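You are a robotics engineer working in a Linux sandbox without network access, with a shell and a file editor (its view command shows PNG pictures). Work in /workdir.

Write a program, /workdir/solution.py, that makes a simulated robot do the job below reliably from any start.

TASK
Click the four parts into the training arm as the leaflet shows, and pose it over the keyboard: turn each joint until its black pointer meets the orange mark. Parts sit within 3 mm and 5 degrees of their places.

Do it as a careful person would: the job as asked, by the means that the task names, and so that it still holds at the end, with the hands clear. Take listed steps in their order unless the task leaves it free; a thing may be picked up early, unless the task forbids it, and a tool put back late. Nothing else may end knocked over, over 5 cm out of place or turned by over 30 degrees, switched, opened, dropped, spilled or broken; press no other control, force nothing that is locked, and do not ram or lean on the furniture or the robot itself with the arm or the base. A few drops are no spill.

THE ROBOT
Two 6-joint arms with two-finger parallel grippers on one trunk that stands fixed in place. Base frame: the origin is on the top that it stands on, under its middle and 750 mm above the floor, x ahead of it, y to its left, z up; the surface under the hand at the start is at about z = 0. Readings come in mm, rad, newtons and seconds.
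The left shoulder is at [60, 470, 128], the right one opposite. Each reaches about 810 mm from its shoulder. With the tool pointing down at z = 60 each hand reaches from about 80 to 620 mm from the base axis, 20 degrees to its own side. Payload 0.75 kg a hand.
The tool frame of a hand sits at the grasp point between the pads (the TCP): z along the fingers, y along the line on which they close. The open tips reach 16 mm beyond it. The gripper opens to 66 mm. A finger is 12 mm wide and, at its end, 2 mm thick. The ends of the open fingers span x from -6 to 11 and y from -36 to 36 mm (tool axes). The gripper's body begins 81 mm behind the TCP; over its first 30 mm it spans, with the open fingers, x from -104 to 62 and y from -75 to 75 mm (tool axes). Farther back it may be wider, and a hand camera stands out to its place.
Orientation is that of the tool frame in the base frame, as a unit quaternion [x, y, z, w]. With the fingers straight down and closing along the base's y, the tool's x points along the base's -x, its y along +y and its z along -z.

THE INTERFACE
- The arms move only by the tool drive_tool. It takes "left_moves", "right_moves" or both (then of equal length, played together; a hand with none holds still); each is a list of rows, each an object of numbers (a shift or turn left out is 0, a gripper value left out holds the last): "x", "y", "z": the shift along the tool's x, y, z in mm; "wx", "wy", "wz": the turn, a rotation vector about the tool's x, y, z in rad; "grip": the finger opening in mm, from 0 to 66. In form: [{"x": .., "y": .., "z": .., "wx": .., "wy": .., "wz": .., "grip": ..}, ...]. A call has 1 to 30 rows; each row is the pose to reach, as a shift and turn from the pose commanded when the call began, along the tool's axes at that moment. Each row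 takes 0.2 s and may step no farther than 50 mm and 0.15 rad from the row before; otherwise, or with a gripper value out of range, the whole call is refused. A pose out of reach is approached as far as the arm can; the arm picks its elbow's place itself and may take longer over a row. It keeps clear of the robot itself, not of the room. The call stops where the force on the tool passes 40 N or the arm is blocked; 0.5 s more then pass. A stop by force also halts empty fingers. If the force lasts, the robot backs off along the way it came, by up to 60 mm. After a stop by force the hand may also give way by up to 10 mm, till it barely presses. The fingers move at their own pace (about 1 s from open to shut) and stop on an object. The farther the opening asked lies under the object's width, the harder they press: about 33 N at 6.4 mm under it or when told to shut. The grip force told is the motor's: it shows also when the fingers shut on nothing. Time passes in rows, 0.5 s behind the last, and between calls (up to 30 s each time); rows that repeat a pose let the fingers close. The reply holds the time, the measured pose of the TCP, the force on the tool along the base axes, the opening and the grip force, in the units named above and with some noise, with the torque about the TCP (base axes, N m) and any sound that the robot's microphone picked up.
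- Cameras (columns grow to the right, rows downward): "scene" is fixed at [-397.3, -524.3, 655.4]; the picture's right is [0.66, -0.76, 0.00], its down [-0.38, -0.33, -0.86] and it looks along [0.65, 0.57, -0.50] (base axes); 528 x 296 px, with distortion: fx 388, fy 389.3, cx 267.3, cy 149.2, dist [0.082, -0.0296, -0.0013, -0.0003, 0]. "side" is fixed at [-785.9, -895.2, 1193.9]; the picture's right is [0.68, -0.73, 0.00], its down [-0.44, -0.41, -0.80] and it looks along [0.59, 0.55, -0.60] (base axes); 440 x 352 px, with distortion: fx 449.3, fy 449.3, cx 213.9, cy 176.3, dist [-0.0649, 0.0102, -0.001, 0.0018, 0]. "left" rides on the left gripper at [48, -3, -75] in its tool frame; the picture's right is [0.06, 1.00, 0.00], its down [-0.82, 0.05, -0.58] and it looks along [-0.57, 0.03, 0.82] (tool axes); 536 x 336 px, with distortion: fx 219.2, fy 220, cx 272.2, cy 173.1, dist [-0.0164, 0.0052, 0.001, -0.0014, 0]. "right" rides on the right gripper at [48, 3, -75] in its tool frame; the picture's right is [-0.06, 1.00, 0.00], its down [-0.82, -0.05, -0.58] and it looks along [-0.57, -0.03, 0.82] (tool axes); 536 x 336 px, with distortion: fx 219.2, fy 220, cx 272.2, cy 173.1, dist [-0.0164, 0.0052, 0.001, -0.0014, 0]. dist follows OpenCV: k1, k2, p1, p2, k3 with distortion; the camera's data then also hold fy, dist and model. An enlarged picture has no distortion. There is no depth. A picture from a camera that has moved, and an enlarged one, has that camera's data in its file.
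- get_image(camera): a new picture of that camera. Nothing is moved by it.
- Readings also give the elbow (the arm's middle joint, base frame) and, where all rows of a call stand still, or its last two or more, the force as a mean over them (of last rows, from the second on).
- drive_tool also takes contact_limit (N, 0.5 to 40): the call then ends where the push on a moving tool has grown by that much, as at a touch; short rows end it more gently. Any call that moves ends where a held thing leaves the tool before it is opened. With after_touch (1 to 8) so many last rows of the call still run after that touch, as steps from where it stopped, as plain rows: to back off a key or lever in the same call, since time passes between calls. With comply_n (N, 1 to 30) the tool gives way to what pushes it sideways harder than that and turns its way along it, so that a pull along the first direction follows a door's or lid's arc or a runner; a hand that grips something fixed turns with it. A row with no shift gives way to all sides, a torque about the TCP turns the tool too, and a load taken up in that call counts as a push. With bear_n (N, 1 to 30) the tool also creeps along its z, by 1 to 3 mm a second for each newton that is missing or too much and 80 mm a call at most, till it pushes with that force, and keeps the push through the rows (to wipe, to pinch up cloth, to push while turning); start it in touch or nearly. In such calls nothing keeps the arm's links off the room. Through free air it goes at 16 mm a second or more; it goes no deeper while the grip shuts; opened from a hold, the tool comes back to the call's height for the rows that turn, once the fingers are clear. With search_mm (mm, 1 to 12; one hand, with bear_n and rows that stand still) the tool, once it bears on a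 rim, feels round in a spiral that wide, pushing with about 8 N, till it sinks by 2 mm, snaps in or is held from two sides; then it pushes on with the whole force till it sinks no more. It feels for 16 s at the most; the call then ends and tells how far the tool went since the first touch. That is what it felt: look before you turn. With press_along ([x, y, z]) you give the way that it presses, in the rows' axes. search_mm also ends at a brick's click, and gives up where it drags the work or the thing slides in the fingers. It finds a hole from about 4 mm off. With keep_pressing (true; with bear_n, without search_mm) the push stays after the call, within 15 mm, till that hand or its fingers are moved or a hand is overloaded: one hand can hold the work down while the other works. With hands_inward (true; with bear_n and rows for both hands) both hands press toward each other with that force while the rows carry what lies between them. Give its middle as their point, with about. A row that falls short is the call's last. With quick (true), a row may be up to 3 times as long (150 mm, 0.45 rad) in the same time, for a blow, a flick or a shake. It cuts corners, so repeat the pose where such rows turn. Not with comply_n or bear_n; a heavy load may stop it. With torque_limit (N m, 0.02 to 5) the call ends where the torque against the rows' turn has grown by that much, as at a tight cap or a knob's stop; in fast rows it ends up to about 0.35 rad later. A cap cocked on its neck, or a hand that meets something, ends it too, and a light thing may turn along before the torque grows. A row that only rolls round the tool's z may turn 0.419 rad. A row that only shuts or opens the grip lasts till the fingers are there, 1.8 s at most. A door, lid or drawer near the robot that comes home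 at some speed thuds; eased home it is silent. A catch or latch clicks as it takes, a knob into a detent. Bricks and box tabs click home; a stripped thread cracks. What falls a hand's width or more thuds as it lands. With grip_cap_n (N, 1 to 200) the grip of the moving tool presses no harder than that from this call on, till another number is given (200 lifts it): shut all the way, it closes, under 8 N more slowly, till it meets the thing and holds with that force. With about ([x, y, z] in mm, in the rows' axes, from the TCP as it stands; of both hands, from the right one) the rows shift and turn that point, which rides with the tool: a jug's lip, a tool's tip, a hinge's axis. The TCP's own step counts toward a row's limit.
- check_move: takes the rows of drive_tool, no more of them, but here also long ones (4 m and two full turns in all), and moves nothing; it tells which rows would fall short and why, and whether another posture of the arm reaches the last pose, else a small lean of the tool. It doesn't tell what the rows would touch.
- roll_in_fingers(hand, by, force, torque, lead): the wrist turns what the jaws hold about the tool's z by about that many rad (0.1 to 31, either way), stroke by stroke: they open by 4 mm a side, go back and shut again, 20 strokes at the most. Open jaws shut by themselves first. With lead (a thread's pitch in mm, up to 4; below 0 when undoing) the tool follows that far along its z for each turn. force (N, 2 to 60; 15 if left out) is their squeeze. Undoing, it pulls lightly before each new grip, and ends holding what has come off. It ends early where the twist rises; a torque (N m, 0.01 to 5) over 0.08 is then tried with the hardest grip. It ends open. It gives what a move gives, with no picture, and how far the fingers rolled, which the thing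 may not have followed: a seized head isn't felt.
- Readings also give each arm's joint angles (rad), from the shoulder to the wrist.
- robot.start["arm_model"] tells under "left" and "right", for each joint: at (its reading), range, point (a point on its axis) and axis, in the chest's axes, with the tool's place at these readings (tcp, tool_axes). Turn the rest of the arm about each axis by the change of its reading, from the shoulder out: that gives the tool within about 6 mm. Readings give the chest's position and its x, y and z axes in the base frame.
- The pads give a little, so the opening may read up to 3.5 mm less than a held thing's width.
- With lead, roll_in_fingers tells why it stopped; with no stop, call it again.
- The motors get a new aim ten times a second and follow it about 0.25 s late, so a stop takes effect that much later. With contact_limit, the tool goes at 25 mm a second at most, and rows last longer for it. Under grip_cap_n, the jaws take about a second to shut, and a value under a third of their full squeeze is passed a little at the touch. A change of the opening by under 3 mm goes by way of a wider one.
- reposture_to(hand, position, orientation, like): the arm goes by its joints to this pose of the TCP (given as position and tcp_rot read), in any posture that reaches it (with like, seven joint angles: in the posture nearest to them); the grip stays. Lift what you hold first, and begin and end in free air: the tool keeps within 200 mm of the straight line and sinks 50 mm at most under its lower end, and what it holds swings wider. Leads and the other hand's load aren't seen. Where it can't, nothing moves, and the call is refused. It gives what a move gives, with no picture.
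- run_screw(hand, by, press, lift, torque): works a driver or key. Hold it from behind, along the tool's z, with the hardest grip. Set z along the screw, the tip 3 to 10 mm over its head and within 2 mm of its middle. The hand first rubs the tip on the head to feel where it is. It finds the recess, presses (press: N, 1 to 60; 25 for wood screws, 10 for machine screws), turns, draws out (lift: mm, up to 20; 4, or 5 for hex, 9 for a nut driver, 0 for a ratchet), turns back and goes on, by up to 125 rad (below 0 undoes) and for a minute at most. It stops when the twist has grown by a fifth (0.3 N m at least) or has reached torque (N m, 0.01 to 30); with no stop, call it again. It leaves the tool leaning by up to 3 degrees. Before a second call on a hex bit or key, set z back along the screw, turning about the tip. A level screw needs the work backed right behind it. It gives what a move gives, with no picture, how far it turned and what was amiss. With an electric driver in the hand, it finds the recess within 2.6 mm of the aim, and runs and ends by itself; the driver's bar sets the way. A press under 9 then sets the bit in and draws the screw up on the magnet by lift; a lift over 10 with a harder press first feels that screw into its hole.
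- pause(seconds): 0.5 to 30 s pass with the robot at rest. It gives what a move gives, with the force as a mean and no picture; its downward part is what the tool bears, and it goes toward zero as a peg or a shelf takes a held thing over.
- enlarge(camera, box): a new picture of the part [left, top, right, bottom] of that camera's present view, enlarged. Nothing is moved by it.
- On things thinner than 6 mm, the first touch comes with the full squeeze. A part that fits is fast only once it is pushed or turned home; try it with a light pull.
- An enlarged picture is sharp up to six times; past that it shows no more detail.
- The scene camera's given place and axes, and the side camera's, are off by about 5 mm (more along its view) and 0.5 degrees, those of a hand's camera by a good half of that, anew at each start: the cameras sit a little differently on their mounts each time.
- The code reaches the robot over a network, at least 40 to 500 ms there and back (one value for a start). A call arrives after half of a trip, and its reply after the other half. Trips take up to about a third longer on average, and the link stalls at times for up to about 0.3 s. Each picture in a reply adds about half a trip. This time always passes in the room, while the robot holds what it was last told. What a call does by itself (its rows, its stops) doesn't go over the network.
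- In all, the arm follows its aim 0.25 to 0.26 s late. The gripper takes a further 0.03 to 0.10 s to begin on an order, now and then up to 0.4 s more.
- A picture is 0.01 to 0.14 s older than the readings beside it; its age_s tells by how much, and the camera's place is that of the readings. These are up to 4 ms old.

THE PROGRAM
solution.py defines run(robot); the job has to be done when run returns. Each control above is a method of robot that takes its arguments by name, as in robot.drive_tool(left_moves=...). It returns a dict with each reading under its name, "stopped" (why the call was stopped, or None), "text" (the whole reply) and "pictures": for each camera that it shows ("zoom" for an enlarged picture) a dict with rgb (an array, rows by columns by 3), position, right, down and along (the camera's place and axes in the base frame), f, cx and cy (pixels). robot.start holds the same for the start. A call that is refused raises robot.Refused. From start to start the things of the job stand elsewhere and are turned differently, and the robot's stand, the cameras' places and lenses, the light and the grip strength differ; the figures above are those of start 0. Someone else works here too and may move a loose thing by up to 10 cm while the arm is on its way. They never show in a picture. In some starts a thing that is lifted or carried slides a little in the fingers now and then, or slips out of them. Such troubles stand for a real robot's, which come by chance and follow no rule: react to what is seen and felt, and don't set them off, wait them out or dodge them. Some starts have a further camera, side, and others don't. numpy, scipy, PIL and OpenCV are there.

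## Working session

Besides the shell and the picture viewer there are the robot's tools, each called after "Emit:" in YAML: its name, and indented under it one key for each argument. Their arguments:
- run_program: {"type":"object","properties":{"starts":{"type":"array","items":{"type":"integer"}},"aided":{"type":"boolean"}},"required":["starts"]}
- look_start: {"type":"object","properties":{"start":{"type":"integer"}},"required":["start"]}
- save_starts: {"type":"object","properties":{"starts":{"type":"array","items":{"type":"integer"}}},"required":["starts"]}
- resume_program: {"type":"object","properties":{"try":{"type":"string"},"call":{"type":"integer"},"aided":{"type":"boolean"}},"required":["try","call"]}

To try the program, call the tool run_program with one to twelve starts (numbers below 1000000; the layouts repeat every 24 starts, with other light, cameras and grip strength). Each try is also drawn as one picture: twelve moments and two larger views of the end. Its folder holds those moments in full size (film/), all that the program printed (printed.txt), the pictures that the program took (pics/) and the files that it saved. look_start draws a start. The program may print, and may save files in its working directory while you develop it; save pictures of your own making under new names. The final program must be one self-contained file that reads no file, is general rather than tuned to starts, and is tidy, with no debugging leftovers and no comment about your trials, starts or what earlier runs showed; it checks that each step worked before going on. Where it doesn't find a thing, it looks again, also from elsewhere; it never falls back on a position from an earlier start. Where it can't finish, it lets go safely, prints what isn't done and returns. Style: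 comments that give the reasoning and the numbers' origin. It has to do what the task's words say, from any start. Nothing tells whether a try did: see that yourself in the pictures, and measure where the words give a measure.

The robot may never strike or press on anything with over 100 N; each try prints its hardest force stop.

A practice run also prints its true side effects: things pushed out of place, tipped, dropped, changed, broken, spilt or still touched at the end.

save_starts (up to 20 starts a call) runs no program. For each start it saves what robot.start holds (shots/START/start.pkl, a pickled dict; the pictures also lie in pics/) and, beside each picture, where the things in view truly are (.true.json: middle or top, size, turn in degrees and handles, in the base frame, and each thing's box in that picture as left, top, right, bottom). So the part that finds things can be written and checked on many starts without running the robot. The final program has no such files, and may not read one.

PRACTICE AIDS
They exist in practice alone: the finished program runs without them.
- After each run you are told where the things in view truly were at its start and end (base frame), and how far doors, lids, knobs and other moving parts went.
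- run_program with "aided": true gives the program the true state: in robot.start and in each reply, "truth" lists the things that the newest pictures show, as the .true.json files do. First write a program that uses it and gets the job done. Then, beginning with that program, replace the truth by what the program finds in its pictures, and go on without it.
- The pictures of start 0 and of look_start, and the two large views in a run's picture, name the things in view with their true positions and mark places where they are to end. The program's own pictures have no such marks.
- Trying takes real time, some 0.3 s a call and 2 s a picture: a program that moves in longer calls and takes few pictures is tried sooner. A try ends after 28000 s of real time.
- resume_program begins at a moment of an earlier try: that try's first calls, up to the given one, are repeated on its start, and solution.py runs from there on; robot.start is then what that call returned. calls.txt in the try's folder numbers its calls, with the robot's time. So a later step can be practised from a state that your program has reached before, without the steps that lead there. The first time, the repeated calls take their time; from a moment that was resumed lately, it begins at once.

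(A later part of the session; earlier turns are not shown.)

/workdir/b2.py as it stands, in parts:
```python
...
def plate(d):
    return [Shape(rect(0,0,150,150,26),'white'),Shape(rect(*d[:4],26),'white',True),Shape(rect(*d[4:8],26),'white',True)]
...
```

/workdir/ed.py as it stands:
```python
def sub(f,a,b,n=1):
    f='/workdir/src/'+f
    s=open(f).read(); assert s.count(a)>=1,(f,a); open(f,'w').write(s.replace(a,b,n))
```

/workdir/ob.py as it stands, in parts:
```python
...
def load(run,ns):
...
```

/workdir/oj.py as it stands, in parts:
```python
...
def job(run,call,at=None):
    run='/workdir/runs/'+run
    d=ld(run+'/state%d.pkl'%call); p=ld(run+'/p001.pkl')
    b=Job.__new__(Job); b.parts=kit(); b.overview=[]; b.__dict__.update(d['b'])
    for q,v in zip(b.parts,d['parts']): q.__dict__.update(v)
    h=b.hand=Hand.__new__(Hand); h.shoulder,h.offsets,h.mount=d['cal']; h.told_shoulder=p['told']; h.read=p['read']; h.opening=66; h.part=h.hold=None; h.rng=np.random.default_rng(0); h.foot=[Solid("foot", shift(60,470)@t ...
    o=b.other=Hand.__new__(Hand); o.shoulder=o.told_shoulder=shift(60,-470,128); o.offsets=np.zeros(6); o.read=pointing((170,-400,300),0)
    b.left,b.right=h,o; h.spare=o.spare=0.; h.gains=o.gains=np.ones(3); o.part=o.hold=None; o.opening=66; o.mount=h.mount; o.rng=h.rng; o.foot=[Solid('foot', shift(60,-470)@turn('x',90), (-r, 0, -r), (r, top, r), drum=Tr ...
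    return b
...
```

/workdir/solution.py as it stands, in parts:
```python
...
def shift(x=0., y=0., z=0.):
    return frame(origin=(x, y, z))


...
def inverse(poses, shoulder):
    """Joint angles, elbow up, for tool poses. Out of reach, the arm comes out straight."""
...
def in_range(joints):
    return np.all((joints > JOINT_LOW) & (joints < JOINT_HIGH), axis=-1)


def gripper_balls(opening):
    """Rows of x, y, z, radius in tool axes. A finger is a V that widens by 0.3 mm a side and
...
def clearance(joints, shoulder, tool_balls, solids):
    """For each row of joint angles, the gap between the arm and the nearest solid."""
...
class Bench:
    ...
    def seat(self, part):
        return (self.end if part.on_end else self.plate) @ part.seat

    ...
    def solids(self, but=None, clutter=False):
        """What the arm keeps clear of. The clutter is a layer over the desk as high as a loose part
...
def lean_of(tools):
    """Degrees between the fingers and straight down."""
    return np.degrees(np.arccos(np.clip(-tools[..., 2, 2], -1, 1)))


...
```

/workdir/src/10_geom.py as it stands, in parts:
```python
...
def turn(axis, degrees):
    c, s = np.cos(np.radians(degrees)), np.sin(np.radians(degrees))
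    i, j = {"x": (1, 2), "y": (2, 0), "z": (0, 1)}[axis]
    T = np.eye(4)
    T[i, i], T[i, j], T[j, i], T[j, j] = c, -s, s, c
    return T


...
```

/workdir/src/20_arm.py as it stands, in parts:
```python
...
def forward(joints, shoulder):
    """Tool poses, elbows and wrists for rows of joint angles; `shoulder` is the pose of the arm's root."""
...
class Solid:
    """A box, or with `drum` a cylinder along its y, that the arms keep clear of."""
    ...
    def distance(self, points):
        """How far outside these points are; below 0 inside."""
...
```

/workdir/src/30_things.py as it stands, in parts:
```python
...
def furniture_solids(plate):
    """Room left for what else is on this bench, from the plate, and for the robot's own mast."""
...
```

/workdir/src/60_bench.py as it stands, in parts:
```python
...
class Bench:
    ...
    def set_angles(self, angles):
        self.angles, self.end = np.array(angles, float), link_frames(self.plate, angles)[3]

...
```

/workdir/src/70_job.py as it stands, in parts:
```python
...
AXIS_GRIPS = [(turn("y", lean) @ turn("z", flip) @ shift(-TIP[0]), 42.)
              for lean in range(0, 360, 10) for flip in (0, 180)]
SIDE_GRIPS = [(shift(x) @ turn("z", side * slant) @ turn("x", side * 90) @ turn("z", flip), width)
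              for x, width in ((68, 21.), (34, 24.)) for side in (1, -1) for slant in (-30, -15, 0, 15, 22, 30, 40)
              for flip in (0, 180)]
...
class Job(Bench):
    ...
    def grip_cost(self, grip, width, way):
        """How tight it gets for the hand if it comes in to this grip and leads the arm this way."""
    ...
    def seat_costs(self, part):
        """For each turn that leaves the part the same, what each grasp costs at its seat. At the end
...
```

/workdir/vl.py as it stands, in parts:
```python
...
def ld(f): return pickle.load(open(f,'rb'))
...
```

```bash
cd /workdir; diff src_043/20_arm.py src/20_arm.py; diff src_043/50_hand.py src/50_hand.py; grep -n "def grasp_costs" -A14 src_043/70_job.py; grep -l "check_move" *.py; python3 - <<'EOF'
import pickle
d=pickle.load(open('selfc.pkl','rb')); print(type(d), len(d)); print(d[0] if isinstance(d,list) else d.keys())
EOF
```

```text
74a75
>         self.back = inv(self.pose)
77c78,79
<         local = np.abs((points - self.pose[:3, 3]) @ self.pose[:3, :3])
---
>         """How far outside these points are; below 0 inside."""
>         local = np.abs(self.back[:3, :3] @ np.reshape(points, (-1, 3)).T + self.back[:3, 3:])
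79,81c81,83
<             local[..., 0], local[..., 2] = np.hypot(local[..., 0], local[..., 2]), 0
<         over = local - self.half
<         return norm(np.maximum(over, 0), axis=-1) + np.minimum(over.max(axis=-1), 0)
---
>             local[0], local[2] = np.hypot(local[0], local[2]), 0
>         over = local - self.half[:, None]
>         return (norm(np.maximum(over, 0), axis=0) + np.minimum(over.max(axis=0), 0)).reshape(np.shape(points)[:-1])
92c94,96
<     return np.min([(solid.distance(points) - radii).min(axis=1) for solid in solids], axis=0)
---
>     # Right over the shoulder the wrist has no clear heading, and the robot may choose another one.
>     off_axis = norm((wrist - shoulder[:3, 3])[:, :2], axis=1) - 75
>     return np.min([off_axis] + [(solid.distance(points) - radii).min(axis=1) for solid in solids], axis=0)
15a16,17
>         self.spare = 15.                    # mm more room that it gets as long as it isn't calibrated
>         self.gains = np.ones(3)             # the white balance of its camera
47c49
<         return clearance(joints, self.shoulder, balls, solids + self.foot)
---
>         return clearance(joints, self.shoulder, balls, solids + self.foot) - self.spare
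98c100
<     def go(self, goal, solids, grip=None, spare=0.):
---
>     def go(self, goal, solids, grip=None):
101c103
<         way = in_range(joints) and find_way(self.joints, joints, lambda q: self.gaps(q, solids, opening) - spare, self.rng)
---
>         way = in_range(joints) and find_way(self.joints, joints, lambda q: self.gaps(q, solids, opening), self.rng)
89:    def grasp_costs(self, part, pose, spare=SPARE, most_lean=65):
90-        """What each of the part's grasps costs where it lies like this: little if the hand stands
91-        upright with room round it. The hand comes straight down, so the fingers close level."""
92-        tools, solids = pose @ part.grasps, self.solids(part.name)
93-        able = (lean_of(tools) < most_lean) & (np.abs(tools[:, 2, 1]) < .2)
94-        room = np.zeros(len(tools))
95-        for width in set(part.widths[able]):
96-            these = able & (part.widths == width)
97-            room[these] = np.min([self.hand.room(shift(z=z) @ tools[these], solids, width + spare)
98-                                  for z in (0, 15, 35, 60, 90)], axis=0)
99-        return np.where(room > 1.5, 6 / np.maximum(room, 1) + (lean_of(tools) / 35) ** 2, np.inf)
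100-
101-    def seat_costs(self, part):
102-        """For each turn that leaves the part the same, what each grasp costs at its seat. At the end
103-        piece the camera has to be on the side of the tip, or the fork and the drum hide the socket."""
e30.py
solution.py
<class 'tuple'> 3Traceback (most recent call last):
  File "<stdin>", line 2, in <module>
AttributeError: 'tuple' object has no attribute 'keys'
```

```bash
cd /workdir; cat e30.py; grep -n "foot\|pedestal" runs/041_start7/solution.py | head; grep -n "def grasp_costs" -A14 runs/041_start7/solution.py; cat > q2.py <<'EOF'
from oj import *
for run,call in (('041_start7',119),('041_start1',128),('041_start9',111),('045_start1015',107)):
  b=job(run,call); part=b.parts[1]; h=b.hand
  print(run, b.plate[:3,3], b.angles, h.offsets.round(3), h.shoulder[:3,3], h.told_shoulder[:3,3])
  for spin in part.turns[:1]:
    tools=b.seat(part)@spin@part.grasps
    able=(lean_of(tools)<part.most_lean)&(np.abs(tools[:,2,1])<.15)
    for k in np.flatnonzero(able):
      T=tools[k]
      out=[]
      for z in (0,15,35,60,90):
        q=inverse(shift(z=z)@T,h.shoulder)
        if not in_range(q)[0]: out.append((-100,'range%s'%np.round(q[0],2))); continue
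        g=[(round(float(clearance(q,h.shoulder,gripper_balls(part.widths[k]+8),[s])[0]),1),s.name) for s in b.solids(part.name)+h.foot if s.name!='arm']
        out.append(min(g))
      if min(out)[0]>-8: print(k,part.widths[k],'lean %.0f'%lean_of(T),np.round(T[:3,2],2),np.round(T[:3,0],2),out)
EOF
python3 q2.py
```

```text
def run(robot):
    h=Hand(robot,'left'); rng=np.random.default_rng(1); D=[]
    h.line(shift(z=60)@h.pose)
    q0=h.joints; desk=[Solid("desk",np.eye(4),(-900,-1500,-100),(1500,1500,0))]
    while len(D)<700:
        T=pointing((rng.uniform(0,560),rng.uniform(-150,560),rng.choice([30,60,120,200,300,400])),rng.uniform(-180,180),rng.uniform(-70,70))
        q=inverse(T,h.shoulder)[0]
        if not in_range(q) or h.gaps(q[None],desk)[0]<2: continue
        if len(D)%2 and q[2]<2.2: continue
        Q=q0+np.linspace(0,1,31)[1:,None]*(q-q0)
        rows=[dict(zip(ROW_KEYS,map(float,unscrew(inv(h.read)@P)))) for P in forward(Q,h.told_shoulder)[0]]
        try: t=robot.check_move(left_moves=rows)['text']
        except robot.Refused as e: t='REFUSED %s'%e
        D.append((Q,t))
    pickle.dump(dict(D=D,sh=h.shoulder,model=robot.start['arm_model']['left']),open('data.pkl','wb'))
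498:# middle, with x toward the keyboard; a part's frame lies under its foot.
1120:        # A low view shows the foot, whose turn counts for the lamp; three starts cover a quarter turn.
1228:    def grasp_costs(self, part, pose, spare=SPARE, most_lean=65):
1229-        """What each of the part's grasps costs where it lies like this: little if the hand stands
1230-        upright with room round it. The hand comes straight down, so the fingers close level."""
1231-        tools, solids = pose @ part.grasps, self.solids(part.name)
1232-        able = (lean_of(tools) < most_lean) & (np.abs(tools[:, 2, 1]) < .2)
1233-        room = np.zeros(len(tools))
1234-        for width in set(part.widths[able]):
1235-            these = able & (part.widths == width)
1236-            room[these] = np.min([self.hand.room(shift(z=z) @ tools[these], solids, width + spare)
1237-                                  for z in (0, 15, 35, 60, 90)], axis=0)
1238-        return np.where(room > 1.5, 6 / np.maximum(room, 1) + (lean_of(tools) / 35) ** 2, np.inf)
1239-
1240-    def seat_costs(self, part):
1241-        """For each turn that leaves the part the same, what each grasp costs at its seat. At the end
1242-        piece the camera has to be on the side of the tip, or the fork and the drum hide the socket."""
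041_start7 [171.79 261.9    0.  ] [ 90.04   2.66  44.9  -38.06] [ 0.   -0.01  0.01  0.02 -0.01  0.05] [ 59.9  470.   127.67] [ 59.9 470.  128.1]
76 50 lean 10 [ 0.17  0.   -0.98] [0.98 0.   0.17] [(-0.9, 'foot'), (1.2, 'foot'), (4.0, 'fore link'), (-5.0, 'fore link'), (-3.6, 'fore link')]
78 50 lean 15 [ 0.26  0.   -0.97] [0.97 0.   0.26] [(-3.2, 'foot'), (-0.4, 'foot'), (9.6, 'fore link'), (4.2, 'fore link'), (5.1, 'fore link')]
80 50 lean 20 [ 0.34  0.   -0.94] [0.94 0.   0.34] [(-5.1, 'foot'), (-1.9, 'foot'), (8.5, 'foot'), (13.6, 'fore link'), (14.4, 'fore link')]
82 50 lean 25 [ 0.42  0.   -0.91] [0.91 0.   0.42] [(-6.2, 'foot'), (-3.0, 'foot'), (7.2, 'foot'), (17.8, 'foot'), (23.8, 'fore link')]
83 50 lean 25 [ 0.42  0.   -0.91] [-0.91 -0.   -0.42] [(-6.2, 'foot'), (-3.6, 'fore link'), (-2.7, 'fore link'), (3.4, 'fore link'), (22.4, 'fore link')]
84 50 lean 30 [ 0.5   0.   -0.87] [0.87 0.   0.5 ] [(-6.9, 'foot'), (-3.9, 'foot'), (5.3, 'foot'), (17.6, 'foot'), (21.6, 'foot')]
85 50 lean 30 [ 0.5   0.   -0.87] [-0.87 -0.   -0.5 ] [(-6.9, 'foot'), (-3.9, 'foot'), (5.3, 'foot'), (16.3, 'fore link'), (22.7, 'foot')]
86 50 lean 35 [ 0.57  0.   -0.82] [0.82 0.   0.57] [(-7.3, 'foot'), (-5.5, 'foot'), (2.5, 'foot'), (17.7, 'foot'), (19.9, 'foot')]
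87 50 lean 35 [ 0.57  0.   -0.82] [-0.82 -0.   -0.57] [(-7.3, 'foot'), (-5.5, 'foot'), (2.5, 'foot'), (17.7, 'foot'), (20.6, 'foot')]
88 50 lean 40 [ 0.64  0.   -0.77] [0.77 0.   0.64] [(-7.7, 'foot'), (-7.5, 'foot'), (-0.3, 'foot'), (17.7, 'foot'), (19.2, 'foot')]
89 50 lean 40 [ 0.64  0.   -0.77] [-0.77 -0.   -0.64] [(-7.7, 'foot'), (-7.5, 'foot'), (-0.3, 'foot'), (17.6, 'foot'), (19.4, 'foot')]
220 50 lean 10 [ 0.17  0.   -0.98] [0.98 0.   0.17] [(-2.7, 'foot'), (0.4, 'foot'), (4.7, 'fore link'), (-4.1, 'fore link'), (-3.5, 'fore link')]
222 50 lean 15 [ 0.26  0.   -0.97] [0.97 0.   0.26] [(-4.2, 'foot'), (-0.9, 'foot'), (7.5, 'foot'), (4.6, 'fore link'), (5.2, 'fore link')]
224 50 lean 20 [ 0.34  0.   -0.94] [0.94 0.   0.34] [(-5.3, 'foot'), (-2.1, 'foot'), (5.3, 'foot'), (13.9, 'fore link'), (14.5, 'fore link')]
226 50 lean 25 [ 0.42  0.   -0.91] [0.91 0.   0.42] [(-6.3, 'foot'), (-3.6, 'foot'), (2.9, 'foot'), (17.6, 'foot'), (21.4, 'foot')]
227 50 lean 25 [ 0.42  0.   -0.91] [-0.91 -0.   -0.42] [(-6.3, 'foot'), (-3.6, 'foot'), (-2.6, 'fore link'), (1.4, 'fore link'), (18.1, 'fore link')]
228 50 lean 30 [ 0.5   0.   -0.87] [0.87 0.   0.5 ] [(-6.9, 'foot'), (-6.1, 'foot'), (0.4, 'foot'), (16.6, 'foot'), (19.5, 'foot')]
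229 50 lean 30 [ 0.5   0.   -0.87] [-0.87 -0.   -0.5 ] [(-6.9, 'foot'), (-6.1, 'foot'), (0.4, 'foot'), (14.8, 'fore link'), (20.3, 'foot')]
230 50 lean 35 [ 0.57  0.   -0.82] [0.82 0.   0.57] [(-7.4, 'foot'), (-7.4, 'foot'), (-2.1, 'foot'), (14.8, 'foot'), (18.5, 'foot')]
231 50 lean 35 [ 0.57  0.   -0.82] [-0.82 -0.   -0.57] [(-7.4, 'foot'), (-7.4, 'foot'), (-2.1, 'foot'), (14.8, 'foot'), (18.8, 'foot')]
041_start1 [167.54 264.7    0.  ] [ 90.29   2.37  45.01 -36.17] [ 0.   -0.01  0.01  0.05  0.02  0.02] [ 60.   470.   127.68] [ 60.  470.  128.1]
76 50 lean 10 [ 0.17  0.   -0.98] [0.98 0.01 0.17] [(-3.7, 'foot'), (-2.2, 'foot'), (3.8, 'fore link'), (-5.2, 'fore link'), (-3.4, 'fore link')]
78 50 lean 15 [ 0.26  0.   -0.97] [0.97 0.01 0.26] [(-6.0, 'foot'), (-3.8, 'foot'), (6.5, 'foot'), (4.0, 'fore link'), (5.2, 'fore link')]
80 50 lean 20 [ 0.34  0.   -0.94] [0.94 0.01 0.34] [(-7.9, 'foot'), (-5.2, 'foot'), (5.2, 'foot'), (13.4, 'fore link'), (14.4, 'fore link')]
220 50 lean 10 [ 0.17  0.   -0.98] [0.98 0.01 0.17] [(-6.0, 'foot'), (-3.3, 'foot'), (4.5, 'fore link'), (-4.1, 'fore link'), (-3.3, 'fore link')]
222 50 lean 15 [ 0.26  0.   -0.97] [0.97 0.01 0.26] [(-7.2, 'foot'), (-4.4, 'foot'), (4.5, 'foot'), (4.5, 'fore link'), (5.3, 'fore link')]
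041_start9 [170.78 263.44   0.  ] [ 90.05   2.59  44.93 -38.94] [ 0.   -0.   -0.    0.04  0.01 -0.04] [ 59.9  470.   127.41] [ 59.9 470.  127.9]
76 50 lean 10 [ 0.17  0.   -0.98] [0.98 0.01 0.17] [(-2.2, 'foot'), (-0.2, 'foot'), (4.0, 'fore link'), (-5.0, 'fore link'), (-3.6, 'fore link')]
78 50 lean 15 [ 0.26  0.   -0.97] [0.97 0.01 0.26] [(-4.5, 'foot'), (-1.9, 'foot'), (8.4, 'foot'), (4.2, 'fore link'), (5.2, 'fore link')]
80 50 lean 20 [ 0.34  0.   -0.94] [0.94 0.01 0.34] [(-6.4, 'foot'), (-3.4, 'foot'), (7.1, 'foot'), (13.6, 'fore link'), (14.4, 'fore link')]
82 50 lean 25 [ 0.42  0.   -0.91] [0.91 0.01 0.42] [(-7.4, 'foot'), (-4.4, 'foot'), (5.8, 'foot'), (16.8, 'foot'), (23.2, 'foot')]
83 50 lean 25 [ 0.42  0.   -0.91] [-0.91 -0.01 -0.42] [(-7.4, 'foot'), (-4.4, 'foot'), (-2.7, 'fore link'), (3.5, 'fore link'), (22.5, 'fore link')]
220 50 lean 10 [ 0.17  0.   -0.98] [0.98 0.01 0.17] [(-4.2, 'foot'), (-1.2, 'foot'), (4.7, 'fore link'), (-4.1, 'fore link'), (-3.4, 'fore link')]
222 50 lean 15 [ 0.26  0.   -0.97] [0.97 0.01 0.26] [(-5.6, 'foot'), (-2.5, 'foot'), (6.6, 'foot'), (4.6, 'fore link'), (5.3, 'fore link')]
224 50 lean 20 [ 0.34  0.   -0.94] [0.94 0.01 0.34] [(-6.6, 'foot'), (-3.6, 'foot'), (4.4, 'foot'), (13.9, 'fore link'), (14.5, 'fore link')]
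226 50 lean 25 [ 0.42  0.   -0.91] [0.91 0.01 0.42] [(-7.5, 'foot'), (-4.5, 'foot'), (2.0, 'foot'), (16.3, 'foot'), (20.5, 'foot')]
227 50 lean 25 [ 0.42  0.   -0.91] [-0.91 -0.01 -0.42] [(-7.5, 'foot'), (-4.5, 'foot'), (-2.6, 'fore link'), (1.4, 'fore link'), (18.1, 'fore link')]
045_start1015 [171.93 262.1    0.  ] [ 90.05   2.22  45.08 -37.79] [ 0.   -0.01  0.    0.02 -0.01  0.05] [ 60.   469.8  127.48] [ 60.  469.8 128. ]
76 50 lean 10 [ 0.17  0.   -0.98] [0.98 0.01 0.17] [(-1.0, 'foot'), (1.1, 'foot'), (4.0, 'fore link'), (-5.0, 'fore link'), (-3.2, 'fore link')]
78 50 lean 15 [ 0.26  0.   -0.97] [0.97 0.01 0.26] [(-3.3, 'foot'), (-0.6, 'foot'), (9.7, 'foot'), (4.2, 'fore link'), (5.4, 'fore link')]
80 50 lean 20 [ 0.34  0.   -0.94] [0.94 0.01 0.34] [(-5.2, 'foot'), (-2.0, 'foot'), (8.4, 'foot'), (13.6, 'fore link'), (14.6, 'fore link')]
82 50 lean 25 [ 0.42  0.   -0.91] [0.91 0.01 0.42] [(-6.3, 'foot'), (-3.1, 'foot'), (7.1, 'foot'), (17.7, 'foot'), (24.0, 'foot')]
83 50 lean 25 [ 0.42  0.   -0.91] [-0.91 -0.01 -0.42] [(-6.3, 'foot'), (-3.5, 'fore link'), (-2.5, 'fore link'), (3.8, 'fore link'), (22.7, 'fore link')]
84 50 lean 30 [ 0.5   0.   -0.87] [0.87 0.   0.5 ] [(-7.0, 'foot'), (-4.0, 'foot'), (5.2, 'foot'), (17.5, 'foot'), (21.5, 'foot')]
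85 50 lean 30 [ 0.5   0.   -0.87] [-0.87 -0.   -0.5 ] [(-7.0, 'foot'), (-4.0, 'foot'), (5.2, 'foot'), (16.5, 'fore link'), (22.7, 'foot')]
86 50 lean 35 [ 0.57  0.   -0.82] [0.82 0.   0.57] [(-7.4, 'foot'), (-5.5, 'foot'), (2.4, 'foot'), (17.6, 'foot'), (19.8, 'foot')]
87 50 lean 35 [ 0.57  0.   -0.82] [-0.82 -0.   -0.57] [(-7.4, 'foot'), (-5.5, 'foot'), (2.4, 'foot'), (17.6, 'foot'), (20.5, 'foot')]
88 50 lean 40 [ 0.64  0.   -0.77] [0.77 0.   0.64] [(-7.8, 'foot'), (-7.6, 'foot'), (-0.4, 'foot'), (17.6, 'foot'), (19.1, 'foot')]
89 50 lean 40 [ 0.64  0.   -0.77] [-0.77 -0.   -0.64] [(-7.8, 'foot'), (-7.6, 'foot'), (-0.4, 'foot'), (17.5, 'foot'), (19.3, 'foot')]
220 50 lean 10 [ 0.17  0.   -0.98] [0.98 0.01 0.17] [(-2.8, 'foot'), (0.3, 'foot'), (4.6, 'fore link'), (-3.9, 'fore link'), (-3.0, 'fore link')]
222 50 lean 15 [ 0.26  0.   -0.97] [0.97 0.01 0.26] [(-4.3, 'foot'), (-1.1, 'foot'), (7.4, 'foot'), (4.7, 'fore link'), (5.5, 'fore link')]
224 50 lean 20 [ 0.34  0.   -0.94] [0.94 0.01 0.34] [(-5.4, 'foot'), (-2.2, 'foot'), (5.2, 'foot'), (14.0, 'fore link'), (14.7, 'fore link')]
226 50 lean 25 [ 0.42  0.   -0.91] [0.91 0.01 0.42] [(-6.4, 'foot'), (-3.6, 'foot'), (2.8, 'foot'), (17.5, 'foot'), (21.3, 'foot')]
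227 50 lean 25 [ 0.42  0.   -0.91] [-0.91 -0.01 -0.42] [(-6.4, 'foot'), (-3.6, 'foot'), (-2.4, 'fore link'), (1.7, 'fore link'), (18.4, 'fore link')]
228 50 lean 30 [ 0.5   0.   -0.87] [0.87 0.   0.5 ] [(-7.0, 'foot'), (-6.2, 'foot'), (0.3, 'foot'), (16.5, 'foot'), (19.4, 'foot')]
229 50 lean 30 [ 0.5   0.   -0.87] [-0.87 -0.   -0.5 ] [(-7.0, 'foot'), (-6.2, 'foot'), (0.3, 'foot'), (15.1, 'fore link'), (20.2, 'foot')]
230 50 lean 35 [ 0.57  0.   -0.82] [0.82 0.   0.57] [(-7.5, 'foot'), (-7.5, 'foot'), (-2.1, 'foot'), (14.7, 'foot'), (18.5, 'foot')]
231 50 lean 35 [ 0.57  0.   -0.82] [-0.82 -0.   -0.57] [(-7.5, 'foot'), (-7.5, 'foot'), (-2.1, 'foot'), (14.7, 'foot'), (18.8, 'foot')]
```

```bash
cd /workdir; cat > q3.py <<'EOF'
from vl import *
import re,collections
d=ld('runs/042_start17/data.pkl'); D=d['D']; sh=d['sh']
c=collections.Counter(re.sub(r'[\d.]+','N',t.split('time_s')[0])[:260] for Q,t in D)
for k,v in c.most_common(12): print(v,repr(k))
sc=ld('selfc.pkl'); print([np.shape(x) for x in sc])
EOF
python3 q3.py; grep -l selfc *.py
```

```text
497 'every row is in reach'
25 "left hand would fall short: row N, N, N, N, N (row N: the arm would meet the robot's body; short by N mm and N rad; no clear posture reaches the last pose from here)"
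16 "left hand would fall short: row N, N, N (row N: the arm would meet the robot's body; short by N mm and N rad; no clear posture reaches the last pose from here)"
13 'left hand would fall short: row N, N, N, N, N (row N: joint N at its end (N is at the shoulder); short by N mm and N rad; another posture of the arm reaches the last pose)'
13 "left hand would fall short: row N, N (row N: the arm would meet the robot's body; short by N mm and N rad; no clear posture reaches the last pose from here)"
12 "left hand would fall short: row N, N, N, N (row N: the arm would meet the robot's body; short by N mm and N rad; no clear posture reaches the last pose from here)"
10 'left hand would fall short: row N, N, N, N (row N: joint N at its end (N is at the shoulder); short by N mm and N rad; another posture of the arm reaches the last pose)'
9 "left hand would fall short: row N, N, N, N, N, N (row N: the arm would meet the robot's body; short by N mm and N rad; no clear posture reaches the last pose from here)"
9 'left hand would fall short: row N, N, N (row N: joint N at its end (N is at the shoulder); short by N mm and N rad; another posture of the arm reaches the last pose)'
8 'left hand would fall short: row N (row N: joint N at its end (N is at the shoulder); short by N mm and N rad; another posture of the arm reaches the last pose)'
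7 'left hand would fall short: row N, N, N, N, N, N (row N: joint N at its end (N is at the shoulder); short by N mm and N rad; another posture of the arm reaches the last pose)'
6 "left hand would fall short: row N (row N: the arm would meet the robot's body; short by N mm and N rad; no clear posture reaches the last pose from here)"
[(20195, 6), (123, 6), (4, 4)]
q3.py
```

```bash
cd /workdir; cat > q3.py <<'EOF'
from vl import *
good,bad,sh=ld('selfc.pkl')
foot=shift(*sh[:2,3])@turn('x',90)
def S(r,top): return Solid("foot", foot, (-r, 0, -r), (r, top, r), drum=True)
mast=[s for s in furniture_solids(shift(170,210)) if s.name=='mast']
B=gripper_balls(66)
def cl(q,sol,balls=B):
    T,elbow,wrist=forward(q,sh)
    tool = balls[:, :3] @ T[:, :3, :3].transpose(0, 2, 1) + T[:, None, :3, 3]
    d=np.array([s.distance(tool)-balls[:,3] for s in sol]).min(axis=0)
    return d.min(axis=1), d.argmin(axis=1), tool
for name,sol in (('low',[S(122,97)]),('col',[S(68,198)]),('mast',mast)):
    g,_,_=cl(good,sol); b,kb,tool=cl(bad,sol)
    print(name,'good lowest',np.sort(g)[:25].round(0))
g1,kg,tg=cl(good,[S(122,97)]); g2,_,_=cl(good,[S(68,198)])
b1,kb,tb=cl(bad,[S(122,97)]); b2,_,_=cl(bad,[S(68,198)]); b3,_,_=cl(bad,mast)
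for i in np.argsort(b1):
    if b2[i]>0 and b3[i]>0:
        p=tb[i,kb[i]]-[60,470,0]; print('bad',b1[i].round(0),b2[i].round(0),b3[i].round(0),'ball',B[kb[i]].round(0),'r %.0f z %.0f az %.0f'%(np.hypot(*p[:2]),p[2],np.degrees(np.arctan2(p[1],p[0]))))
for i in np.argsort(g1)[:30]:
    p=tg[i,kg[i]]-[60,470,0]; print('good',g1[i].round(0),g2[i].round(0),'ball',B[kg[i]].round(0),'r %.0f z %.0f az %.0f'%(np.hypot(*p[:2]),p[2],np.degrees(np.arctan2(p[1],p[0]))))
EOF
python3 q3.py
```

```text
low good lowest [-25. -24. -23. -21. -18. -17. -17. -16. -16. -16. -15. -15. -14. -14. -14. -14. -13. -13. -12. -12. -12. -12. -11. -11. -11.]
col good lowest [-43. -43. -40. -39. -38. -37. -37. -37. -36. -36. -36. -35. -35. -34. -33. -32. -32. -31. -30. -30. -29. -29. -28. -28. -28.]
mast good lowest [-28. -28. -22. -21. -21. -21. -19. -17. -17. -14. -13. -12. -11. -10. -10.  -9.  -7.  -6.  -6.  -5.  -4.  -3.  -1.  -1.   0.]
bad -34.0 20.0 261.0 ball [  7. -62. -97.  25.] r 113 z 82 az -46
bad -34.0 6.0 190.0 ball [ -5.  47. -40.  15.] r 103 z 77 az -69
bad -32.0 13.0 351.0 ball [ -5.  47. -40.  15.] r 105 z 78 az -1
bad -30.0 9.0 185.0 ball [ -7. -62. -97.  25.] r 106 z 92 az -84
bad -28.0 20.0 401.0 ball [ -86.    0. -131.   33.] r 121 z 102 az -7
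bad -25.0 1.0 347.0 ball [ 15.  48. -58.  15.] r 112 z 72 az -7
bad -25.0 29.0 373.0 ball [  6. -35.  13.   2.] r 100 z 69 az -4
bad -24.0 8.0 428.0 ball [ -5. -47. -40.  15.] r 113 z 80 az 10
bad -24.0 30.0 345.0 ball [  6. -35.  13.   2.] r 101 z 44 az -11
bad -23.0 6.0 206.0 ball [  8.  40. -11.   8.] r 106 z 79 az -86
bad -23.0 13.0 239.0 ball [  7.  62. -97.  25.] r 107 z 99 az -54
bad -22.0 23.0 447.0 ball [ 10. -47. -40.  15.] r 114 z 81 az 20
bad -22.0 28.0 492.0 ball [-1. 35. 13.  2.] r 103 z 76 az 58
bad -21.0 33.0 141.0 ball [  6. -35.  13.   2.] r 103 z 60 az -93
bad -21.0 33.0 218.0 ball [  8.  40. -11.   8.] r 109 z 50 az -61
bad -20.0 21.0 414.0 ball [-2. 38. -1.  5.] r 107 z 81 az 20
bad -20.0 26.0 485.0 ball [-1. 35. 13.  2.] r 102 z 79 az 51
bad -20.0 11.0 404.0 ball [ 6. 35. 13.  2.] r 89 z 80 az 25
bad -20.0 34.0 456.0 ball [  9.  43. -24.  11.] r 113 z 85 az 24
bad -19.0 16.0 191.0 ball [ 10. -47. -40.  15.] r 118 z 80 az -54
bad -19.0 6.0 193.0 ball [ 15. -48. -58.  15.] r 118 z 93 az -89
bad -18.0 22.0 479.0 ball [-1. 35. 13.  2.] r 97 z 81 az 55
bad -18.0 36.0 148.0 ball [  9. -43. -24.  11.] r 115 z 75 az -70
bad -18.0 1.0 231.0 ball [ -3. -40. -11.   8.] r 112 z 86 az -31
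bad -18.0 7.0 228.0 ball [ 15.  48. -58.  15.] r 117 z 94 az -45
bad -17.0 13.0 268.0 ball [  6. -35.  13.   2.] r 101 z 82 az -56
bad -17.0 32.0 190.0 ball [ -3.  40. -11.   8.] r 111 z 88 az -63
bad -17.0 33.0 475.0 ball [ 6. 35. 13.  2.] r 107 z 73 az 55
bad -16.0 11.0 452.0 ball [  8. -40. -11.   8.] r 114 z 82 az 16
bad -16.0 1.0 389.0 ball [ -4. -43. -24.  11.] r 117 z 88 az 39
bad -16.0 16.0 170.0 ball [ 10. -47. -40.  15.] r 121 z 80 az -111
bad -15.0 39.0 363.0 ball [ -1. -35.  13.   2.] r 109 z 61 az -19
bad -15.0 20.0 246.0 ball [  9.  43. -24.  11.] r 118 z 88 az -53
bad -15.0 16.0 506.0 ball [ 6. 35. 13.  2.] r 109 z 58 az 100
bad -15.0 32.0 358.0 ball [ 10. -47. -40.  15.] r 122 z 80 az -17
bad -15.0 38.0 276.0 ball [  9. -43. -24.  11.] r 118 z 87 az -35
bad -14.0 40.0 208.0 ball [ 10. -47. -40.  15.] r 122 z 92 az -138
bad -14.0 34.0 316.0 ball [ 6. 35. 13.  2.] r 110 z 38 az -18
bad -14.0 40.0 173.0 ball [  9. -43. -24.  11.] r 119 z 81 az -116
bad -13.0 41.0 162.0 ball [ 6. 35. 13.  2.] r 111 z 85 az -141
bad -13.0 5.0 399.0 ball [ -5. -47. -40.  15.] r 117 z 99 az 48
bad -12.0 15.0 469.0 ball [ 15. -48. -58.  15.] r 125 z 85 az 32
bad -10.0 17.0 217.0 ball [ 6. 35. 13.  2.] r 114 z 50 az -53
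bad -10.0 30.0 501.0 ball [  7. -36.   7.   4.] r 116 z 89 az 47
bad -9.0 40.0 353.0 ball [ -5.  47. -40.  15.] r 127 z 79 az -20
bad -9.0 41.0 507.0 ball [ 6. 35. 13.  2.] r 111 z 90 az 122
bad -9.0 23.0 311.0 ball [  6. -35.  13.   2.] r 115 z 29 az -41
bad -9.0 45.0 479.0 ball [  6. -35.  13.   2.] r 115 z 59 az 22
bad -9.0 3.0 244.0 ball [-10. -48. -58.  15.] r 123 z 103 az -34
bad -9.0 45.0 116.0 ball [  6. -35.  13.   2.] r 116 z 57 az -114
bad -8.0 46.0 484.0 ball [ 6. 35. 13.  2.] r 116 z 68 az 47
bad 114.0 152.0 41.0 ball [ -7. -62. -97.  25.] r 247 z 159 az -110
bad 320.0 363.0 3.0 ball [-1. 35. 13.  2.] r 437 z 161 az -87
good -25.0 23.0 ball [ -7. -62. -97.  25.] r 121 z 97 az -86
good -24.0 18.0 ball [ -5.  47. -40.  15.] r 113 z 85 az -70
good -23.0 31.0 ball [  7. -62. -97.  25.] r 124 z 93 az -43
good -21.0 25.0 ball [ -5.  47. -40.  15.] r 115 z 86 az -4
good -18.0 -9.0 ball [ -2. -38.  -1.   5.] r 110 z 81 az -74
good -17.0 37.0 ball [  7.  62. -97.  25.] r 130 z 95 az -62
good -17.0 10.0 ball [-10.  48. -58.  15.] r 120 z 82 az -77
good -16.0 38.0 ball [  7. -62. -97.  25.] r 131 z 83 az -3
good -16.0 -16.0 ball [ 10.  47. -40.  15.] r 121 z 94 az -60
good -16.0 -24.0 ball [ 6. 35. 13.  2.] r 92 z 83 az -64
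good -15.0 -12.0 ball [ -5.  47. -40.  15.] r 121 z 92 az -63
good -15.0 12.0 ball [ 15.  48. -58.  15.] r 122 z 82 az -9
good -14.0 17.0 ball [ 57.   0. -86.  18.] r 126 z 77 az 32
good -14.0 18.0 ball [  8.  40. -11.   8.] r 116 z 89 az -81
good -14.0 18.0 ball [ 10. -47. -40.  15.] r 123 z 86 az 15
good -14.0 29.0 ball [ -5.  47. -40.  15.] r 123 z 95 az -71
good -13.0 24.0 ball [  7.  62. -97.  25.] r 118 z 109 az -54
good -13.0 -3.0 ball [ -1. -35.  13.   2.] r 96 z 86 az 40
good -12.0 6.0 ball [ 6. 35. 13.  2.] r 85 z 87 az -51
good -12.0 21.0 ball [ 57.   0. -86.  18.] r 122 z 103 az -75
good -12.0 7.0 ball [ -3. -40. -11.   8.] r 118 z 88 az 16
good -12.0 -9.0 ball [  9.  43. -24.  11.] r 121 z 89 az -3
good -11.0 1.0 ball [  7. -38.  -1.   5.] r 115 z 91 az -88
good -11.0 32.0 ball [ 57.   0. -86.  18.] r 118 z 104 az -42
good -11.0 30.0 ball [ -7.  62. -97.  25.] r 125 z 111 az -65
good -11.0 36.0 ball [ -5.  47. -40.  15.] r 126 z 96 az -7
good -11.0 41.0 ball [  7. -62. -97.  25.] r 134 z 104 az -41
good -11.0 38.0 ball [ -86.    0. -131.   33.] r 139 z 111 az -10
good -11.0 41.0 ball [ 6. 35. 13.  2.] r 112 z 88 az 54
good -11.0 37.0 ball [-1. 35. 13.  2.] r 112 z 89 az 51
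```

```bash
cd /workdir; cat ed.py; python3 - <<'EOF'
from ed import sub
sub('50_hand.py','for r, top in ((122, 97), (68, 198))]','for r, top in ((108, 88), (68, 198))]')
EOF
sed -i 's/(122, 97)/(108, 88)/g' oj.py
cat > q4.py <<'EOF'
"seat and swing feasibility under calibration errors"
from oj import *
rng=np.random.default_rng(0)
for y0 in (160,210,260):
  res=[]
  for t in range(14):
    b=job('045_start1015',107); h=b.hand
    e=rng.uniform(-1,1,3)*[7,7,1.2] if t else np.zeros(3)
    b.plate=shift(170+e[0],y0+e[1])@turn('z',e[2]); b.rack=b.plate@shift(60,-155)
    a0=np.array([90,2.5,45,-38.]) if y0==260 else np.array([90,0,45,-45.])
    b.set_angles(a0)
    for p in b.parts: p.lost=True; p.seated=False
    radio,bat,lamp,sty=b.parts
    r=[b.seat_costs(radio).min()]; radio.seated=True
    r.append(b.seat_costs(bat).min()); bat.seated=True
    def sw(grips,goal):
        goal=np.array(goal,float)
        way=np.linspace(b.angles,goal,int(np.abs(goal-b.angles).max()/4)+2)
        c=min(b.grip_cost(g,w,way) for g,w in grips); b.set_angles(goal); return c
    a=a0.copy(); a[0]=15; r.append(sw(AXIS_GRIPS,a))
    a[2]=np.clip(a[1]+a[2]-60,-75,45); a[1]=60; r.append(sw(AXIS_GRIPS,a))
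    a[2]=-45; r.append(sw(AXIS_GRIPS,a))
    a[3]=-15; r.append(sw(SIDE_GRIPS,a))
    r.append(b.seat_costs(lamp).min()); lamp.seated=True
    r.append(sw(AXIS_GRIPS,a+[2,2,2,0])); r.append(sw(SIDE_GRIPS,a+[0,0,0,3]))
    r.append(b.seat_costs(sty).min()); sty.seated=True
    r.append(sw(AXIS_GRIPS,a+[2,2,2,0])); r.append(sw(SIDE_GRIPS,a+[0,0,0,3]))
    res.append(r)
  res=np.array(res); print(y0,'radio bat | turret shoulder elbow wrist | lamp ax side | stylus ax side'); print(' nominal',res[0]); print(' worst  ',res.max(axis=0))
EOF
time python3 q4.py
```

```text
def sub(f,a,b,n=1):
    f='/workdir/src/'+f
    s=open(f).read(); assert s.count(a)>=1,(f,a); open(f,'w').write(s.replace(a,b,n))
160 radio bat | turret shoulder elbow wrist | lamp ax side | stylus ax side
 nominal [1.05 1.22 2.47 2.47 2.45 4.29 2.9  2.27  inf 1.96 2.31  inf]
 worst   [1.05 1.22 2.47 2.47 2.45 4.29 2.9  2.27  inf 1.96 2.31  inf]
210 radio bat | turret shoulder elbow wrist | lamp ax side | stylus ax side
 nominal [1.05 1.22 2.47 2.47 2.45 4.29 2.9  2.27  inf 1.96 2.31  inf]
 worst   [1.05 1.22 2.47 2.47 2.45 4.29 2.9  2.27  inf 1.96 2.31  inf]
260 radio bat | turret shoulder elbow wrist | lamp ax side | stylus ax side
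 nominal [0.92 1.22 2.71 2.71 2.46 4.33 2.9  2.27  inf 1.96 2.31  inf]
 worst   [0.92 1.28 2.71 2.71 2.46 4.33 2.9  2.27  inf 1.96 2.31  inf]
real	3m18.333s
user	3m7.408s
sys	0m10.976s
```

```bash
cd /workdir; for r in runs/04[0135]*; do if grep -q ^Done $r/log.txt; then echo "$(basename $r): $(grep '^see_arm\|^press_home\|^swing' $r/log.txt | tail -9 | sed 's/^see_arm.*None \(\[[^]]*\]\).*/\1/; s/^press_home(\([a-z]*\).*/P-\1/; s/^swing.*/S/' | tr -s ' ' | tr '\n' ' ') | $(tail -1 $r/log.txt | grep -o '\(turret\|shoulder\|elbow\|wrist\) \[[^]]*\]' | sort | tr '\n' ' ')"; fi; done
```

```text
040_start17: [ 15.3 60.5 -15.7 -44. ] S [ 15.1 59.8 -45. -44.2] S [ 14.7 59.9 -44.5 -14.9] P-signal [ 14.9 60.3 -44.7 -15.1] P-stylus [ 14.8 61. -44.9 -14.6]  | elbow [-44.5] shoulder [60.4] turret [15.0] wrist [-14.9] 
040_start21: [ 15.3 60.9 -16.2 -43.3] S [ 15. 59.9 -44.6 -44.1] S [ 15.2 60. -45.1 -14.9] P-signal [ 15.1 60.4 -44.6 -14.3] P-stylus [ 15.1 61. -44.8 -13. ]  | elbow [-44.4] shoulder [60.8] turret [15.1] wrist [-14.8] 
040_start8: [ 15.5 60.2 -14.7 -44.3] S [ 15. 60.2 -45.4 -43.4] S [ 15. 60.4 -45.6 -15.2] P-signal [ 15. 60.6 -45.2 -14.5] P-stylus [ 15. 60.8 -44.4 -14.3]  | elbow [-44.6] shoulder [60.7] turret [14.9] wrist [-14.8] 
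041_start1: [ 15.2 60.8 -13.4 -37.1] S [ 15.3 59.6 -44.5 -37.2] S [ 14.9 59.7 -44.4 -14.5] P-signal [ 15.1 59.8 -44.2 -14.9] P-stylus [ 14.8 60.5 -44.8 -14.3]  | elbow [-44.6] shoulder [60.6] turret [15.1] wrist [-14.8] 
041_start20: [ 15.2 60.6 -14.9 -44.3] S [ 15.3 59.8 -44.9 -43.2] S [ 15.1 60.2 -44.5 -15.3] P-signal [ 15. 60. -44.1 -14.9] P-stylus [ 14.9 60.6 -44. -14.6]  | elbow [-44.5] shoulder [60.5] turret [15.2] wrist [-14.9] 
041_start7: [ 15.2 60.6 -13.1 -41.6] S [ 15.3 59.8 -44.9 -43.5] S [ 15. 59.8 -45. -14.7] P-signal [ 14.9 60.5 -45. -14.7] P-stylus [ 15. 60.5 -44.7 -14.6]  | elbow [-44.7] shoulder [60.4] turret [15.0] wrist [-15.1] 
041_start9: [ 15.3 60.6 -13.5 -42.6] S [ 15. 59.9 -44.8 -44.7] S [ 14.8 60. -44.8 -15.1] P-signal [ 14.8 60.3 -44.2 -15.1] P-stylus [ 14.9 60.5 -44.6 -14.9]  | elbow [-44.7] shoulder [60.4] turret [15.0] wrist [-15.0] 
043_start2: [ 15. 60.6 -15.5 -44. ] S [ 14.9 60. -45. -44.2] S [ 15.3 60. -45.3 -14.8] P-signal [ 15.2 61.2 -44.8 -14.6] P-stylus [ 15. 61.3 -45.2 -14.3]  | elbow [-44.5] shoulder [61.0] turret [15.1] wrist [-14.7] 
043_start5: [ 15.2 60.4 -16.6 -43.6] S [ 15. 59.5 -44.3 -43.8] S [ 15.1 60.1 -45.1 -14.8] P-signal [ 14.9 60.4 -44.6 -13.7] P-stylus [ 15. 60.7 -44.7 -13.9]  | elbow [-44.4] shoulder [60.7] turret [15.2] wrist [-14.8] 
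043_start6: [ 15.3 60.2 -15.7 -43.8] S [ 15.2 59.5 -45. -43.8] S [ 14.9 59.9 -44.5 -15.2] P-signal [ 15. 60.1 -44.1 -14.6] P-stylus [ 14.9 60.5 -44.6 -14.3]  | elbow [-44.5] shoulder [60.4] turret [15.1] wrist [-14.9] 
043_start8: [ 15.4 60.5 -15.1 -43.9] S [ 15. 59.9 -44.9 -43.5] S [ 15.3 60.1 -45.1 -14.8] P-signal [ 15.2 60.3 -44.8 -14.6] P-stylus [ 15.3 60.7 -44.5 -14.3]  | elbow [-44.5] shoulder [60.4] turret [15.2] wrist [-14.9] 
045_start10: S [ 15.2 59.8 -44.4 -44.1] S [ 14.8 60.2 -45.3 -14.1] S P-signal [ 15.4 60.9 -44.6 -14.4] P-stylus [ 15.3 61. -44.4 -14.7]  | elbow [-44.5] shoulder [60.8] turret [15.2] wrist [-14.8] 
045_start1024: S [ 14.9 59.6 -44.2 -44.5] S [ 14.8 60.2 -45.2 -13.8] S P-signal [ 15.3 60.6 -44.1 -15.2] P-stylus [ 15. 60.9 -44.6 -14.7]  | elbow [-44.6] shoulder [60.7] turret [15.3] wrist [-14.9] 
045_start11: S [ 15.5 60. -45.7 -44. ] S [ 14.6 60. -44.9 -14.5] S P-signal [ 14.8 60.7 -45.4 -14.3] P-stylus [ 14.8 60.8 -44.8 -14.2]  | elbow [-44.6] shoulder [60.6] turret [14.7] wrist [-14.8] 
045_start21: S [ 14.8 59.9 -44.3 -44.1] S [ 15.1 60.2 -45.2 -14.2] S P-signal [ 15.2 60.1 -44.4 -15.2] P-stylus [ 14.7 60.7 -44.7 -13.5]  | elbow [-44.3] shoulder [60.6] turret [14.7] wrist [-14.9] 
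045_start28: S [ 14.8 59.5 -44.1 -43.9] S [ 14.9 60.2 -44.9 -14.7] S P-signal [ 15.1 60.2 -44.2 -15.1] P-stylus [ 15. 60.7 -44.2 -14.7]  | elbow [-44.1] shoulder [60.5] turret [14.9] wrist [-14.9] 
```

```bash
cd /workdir; grep "^covered\|^plan(signal\|^put" runs/045_start11/log.txt | cut -c1-120; ls runs/045_start11/state*|tr '\n' ' ' | sed 's/runs.045_start11.//g'; cat mc.py
```

```text
covered(signal) c164-164 t401 -> True hand [107.4 217.  108.9] y-120.1 t148.2 g66.0
plan(signal, True) c164-164 t401 -> (1511, [375.7 301.4   0. ] y-30.0 t0.0) hand [107.4 217.  108.9] y-120.1 t148.2 g66.
put([375.7 301.4   0. ] y-30.0 t0.0) c181-193 t479 -> None hand [369.9 299.2  75.7] y120.2 t172.2 g28.6
covered(signal) c200-200 t499 -> True hand [404.3 267.5 115.2] y-45.6 t154.1 g65.6
plan(signal, True) c200-200 t499 -> (1657, [375.7 301.4   0. ] y180.0 t0.0) hand [404.3 267.5 115.2] y-45.6 t154.1 g65.6
put([375.7 301.4   0. ] y180.0 t0.0) c214-225 t573 -> None hand [366.9 305.1  69.7] y-15.4 t178.7 g28.1
covered(signal) c232-232 t594 -> True hand [419.3 253.2 106. ] y-45.7 t144.3 g65.9
plan(signal, True) c232-232 t594 -> (1513, [375.7 301.4   0. ] y-30.0 t0.0) hand [419.3 253.2 106. ] y-45.7 t144.3 g65.9
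put([375.7 301.4   0. ] y-30.0 t0.0) c245-253 t655 -> None hand [370.6 303.5  69.9] y120.1 t176.4 g28.8
covered(signal) c260-260 t674 -> True hand [416.  256.6 105.8] y-45.3 t143.9 g65.4
plan(signal, True) c260-260 t674 -> (793, [375.7 301.4   0. ] y-90.0 t0.0) hand [416.  256.6 105.8] y-45.3 t143.9 g65.4
put([375.7 301.4   0. ] y-90.0 t0.0) c271-283 t747 -> None hand [366.1 305.5  72.1] y-14.5 t178.6 g28.8
covered(signal) c291-291 t770 -> True hand [419.1 255.3 106. ] y-45.6 t144.0 g66.0
plan(signal, True) c291-291 t770 -> (72, [166.8 -29.2   0. ] y120.0 t0.0) hand [419.1 255.3 106. ] y-45.6 t144.0 g66.0
put([166.8 -29.2   0. ] y120.0 t0.0) c304-319 t850 -> None hand [165.8 -18.8  64.9] y-60.2 t179.2 g28.2
covered(signal) c327-327 t870 -> False hand [123.  -41.8 114.1] y-164.9 t153.7 g66.0
covered(signal) c416-416 t1056 -> False hand [370.4 318.9 386.2] y120.2 t174.1 g65.8
plan(signal, False) c416-416 t1056 -> (936, None) hand [370.4 318.9 386.2] y120.2 t174.1 g65.8
covered(stylus) c497-497 t1201 -> False hand [373.4 315.8 380.4] y119.9 t174.6 g65.8
state121.pkl state126.pkl state158.pkl state164.pkl state200.pkl state232.pkl state260.pkl state291.pkl state327.pkl state343.pkl state348.pkl state364.pkl state369.pkl state384.pkl state390.pkl state409.pkl state416.pkl state463.pkl state469.pkl state487.pkl state492.pkl state497.pkl state573.pkl state579.pkl state588.pkl state594.pkl state599.pkl state89.pkl "how often is a displaced part out of the left hand's reach, and what helps"
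from oj import *
import collections
rng=np.random.default_rng(int(sys.argv[1]))
b=job('043_start11',144); b.left.shoulder=b.left.told_shoulder; b.left.offsets=np.zeros(6)
res=collections.Counter()
for s in [0,1,2,3,5,6,7,8,9,10,11,12,14,15,16,17,18,19,20,21,22,23,28]:
    T={}
    for f in glob.glob('/workdir/shots/%d/pics/*.true.json'%s):
        for t in json.load(open(f))['things']: T[t['name']]=t
    y0={1:260,7:260,9:260,22:260,3:160,8:160,15:160,20:160,23:160}.get(s,210)
    b.plate=shift(170,y0); b.set_angles([90,0,45,-45])
    sty=T['stylus']; b.rack=shift(*sty['centre'][:2])@turn('z',sty['yaw'])@shift(-100)
    for p in b.parts:
        t=T[p.name]; p.lost=p.seated=False; p.pose=shift(*t['centre'][:2])@turn('z',t['yaw'])@p.rests[0]
    for p in b.parts[:3]:
        home=p.pose
        if p.on_end:
            b.set_angles(b.marks)
            for q in b.parts[:2]: q.seated=True
        for n in range(int(sys.argv[2])):
            for _ in range(100):
                a=rng.random()*2*np.pi; r=rng.uniform(45,100)
                p.pose=shift(r*np.cos(a),r*np.sin(a))@home
                pts=apply(p.pose,p.points); pts[:,2]+=.5
                if p.pose[0,3]>-10 and min(x.distance(pts).min() for x in b.solids(p.name)+b.left.foot if x.name not in('desk','arm'))>12: break
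            else: continue
            e=b.effort(p,b.angles); how='left' if e<4 else 'left hard' if e<np.inf else None
            if not how and p.on_end and min(b.effort(p,np.r_[a,b.angles[1:]]) for a in (45,60,90))<4: how='turret'
            if not how and b.grasp_costs(p,p.pose,hand=b.right).min()<np.inf: how='right'
            if not how:
                e=b.grasp_costs(p,p.pose,6).min(); er=b.grasp_costs(p,p.pose,6,hand=b.right).min(); how='narrow' if e<np.inf else 'narrow right' if er<np.inf else 'NONE'
                print(s,p.name,(p.pose[:3,3]-[0,y0-210,0]).round(),round(heading(p.pose)),how)
            res[p.name[:5],how]+=1
        p.pose=home
for k in sorted(res): print(k,res[k])
```

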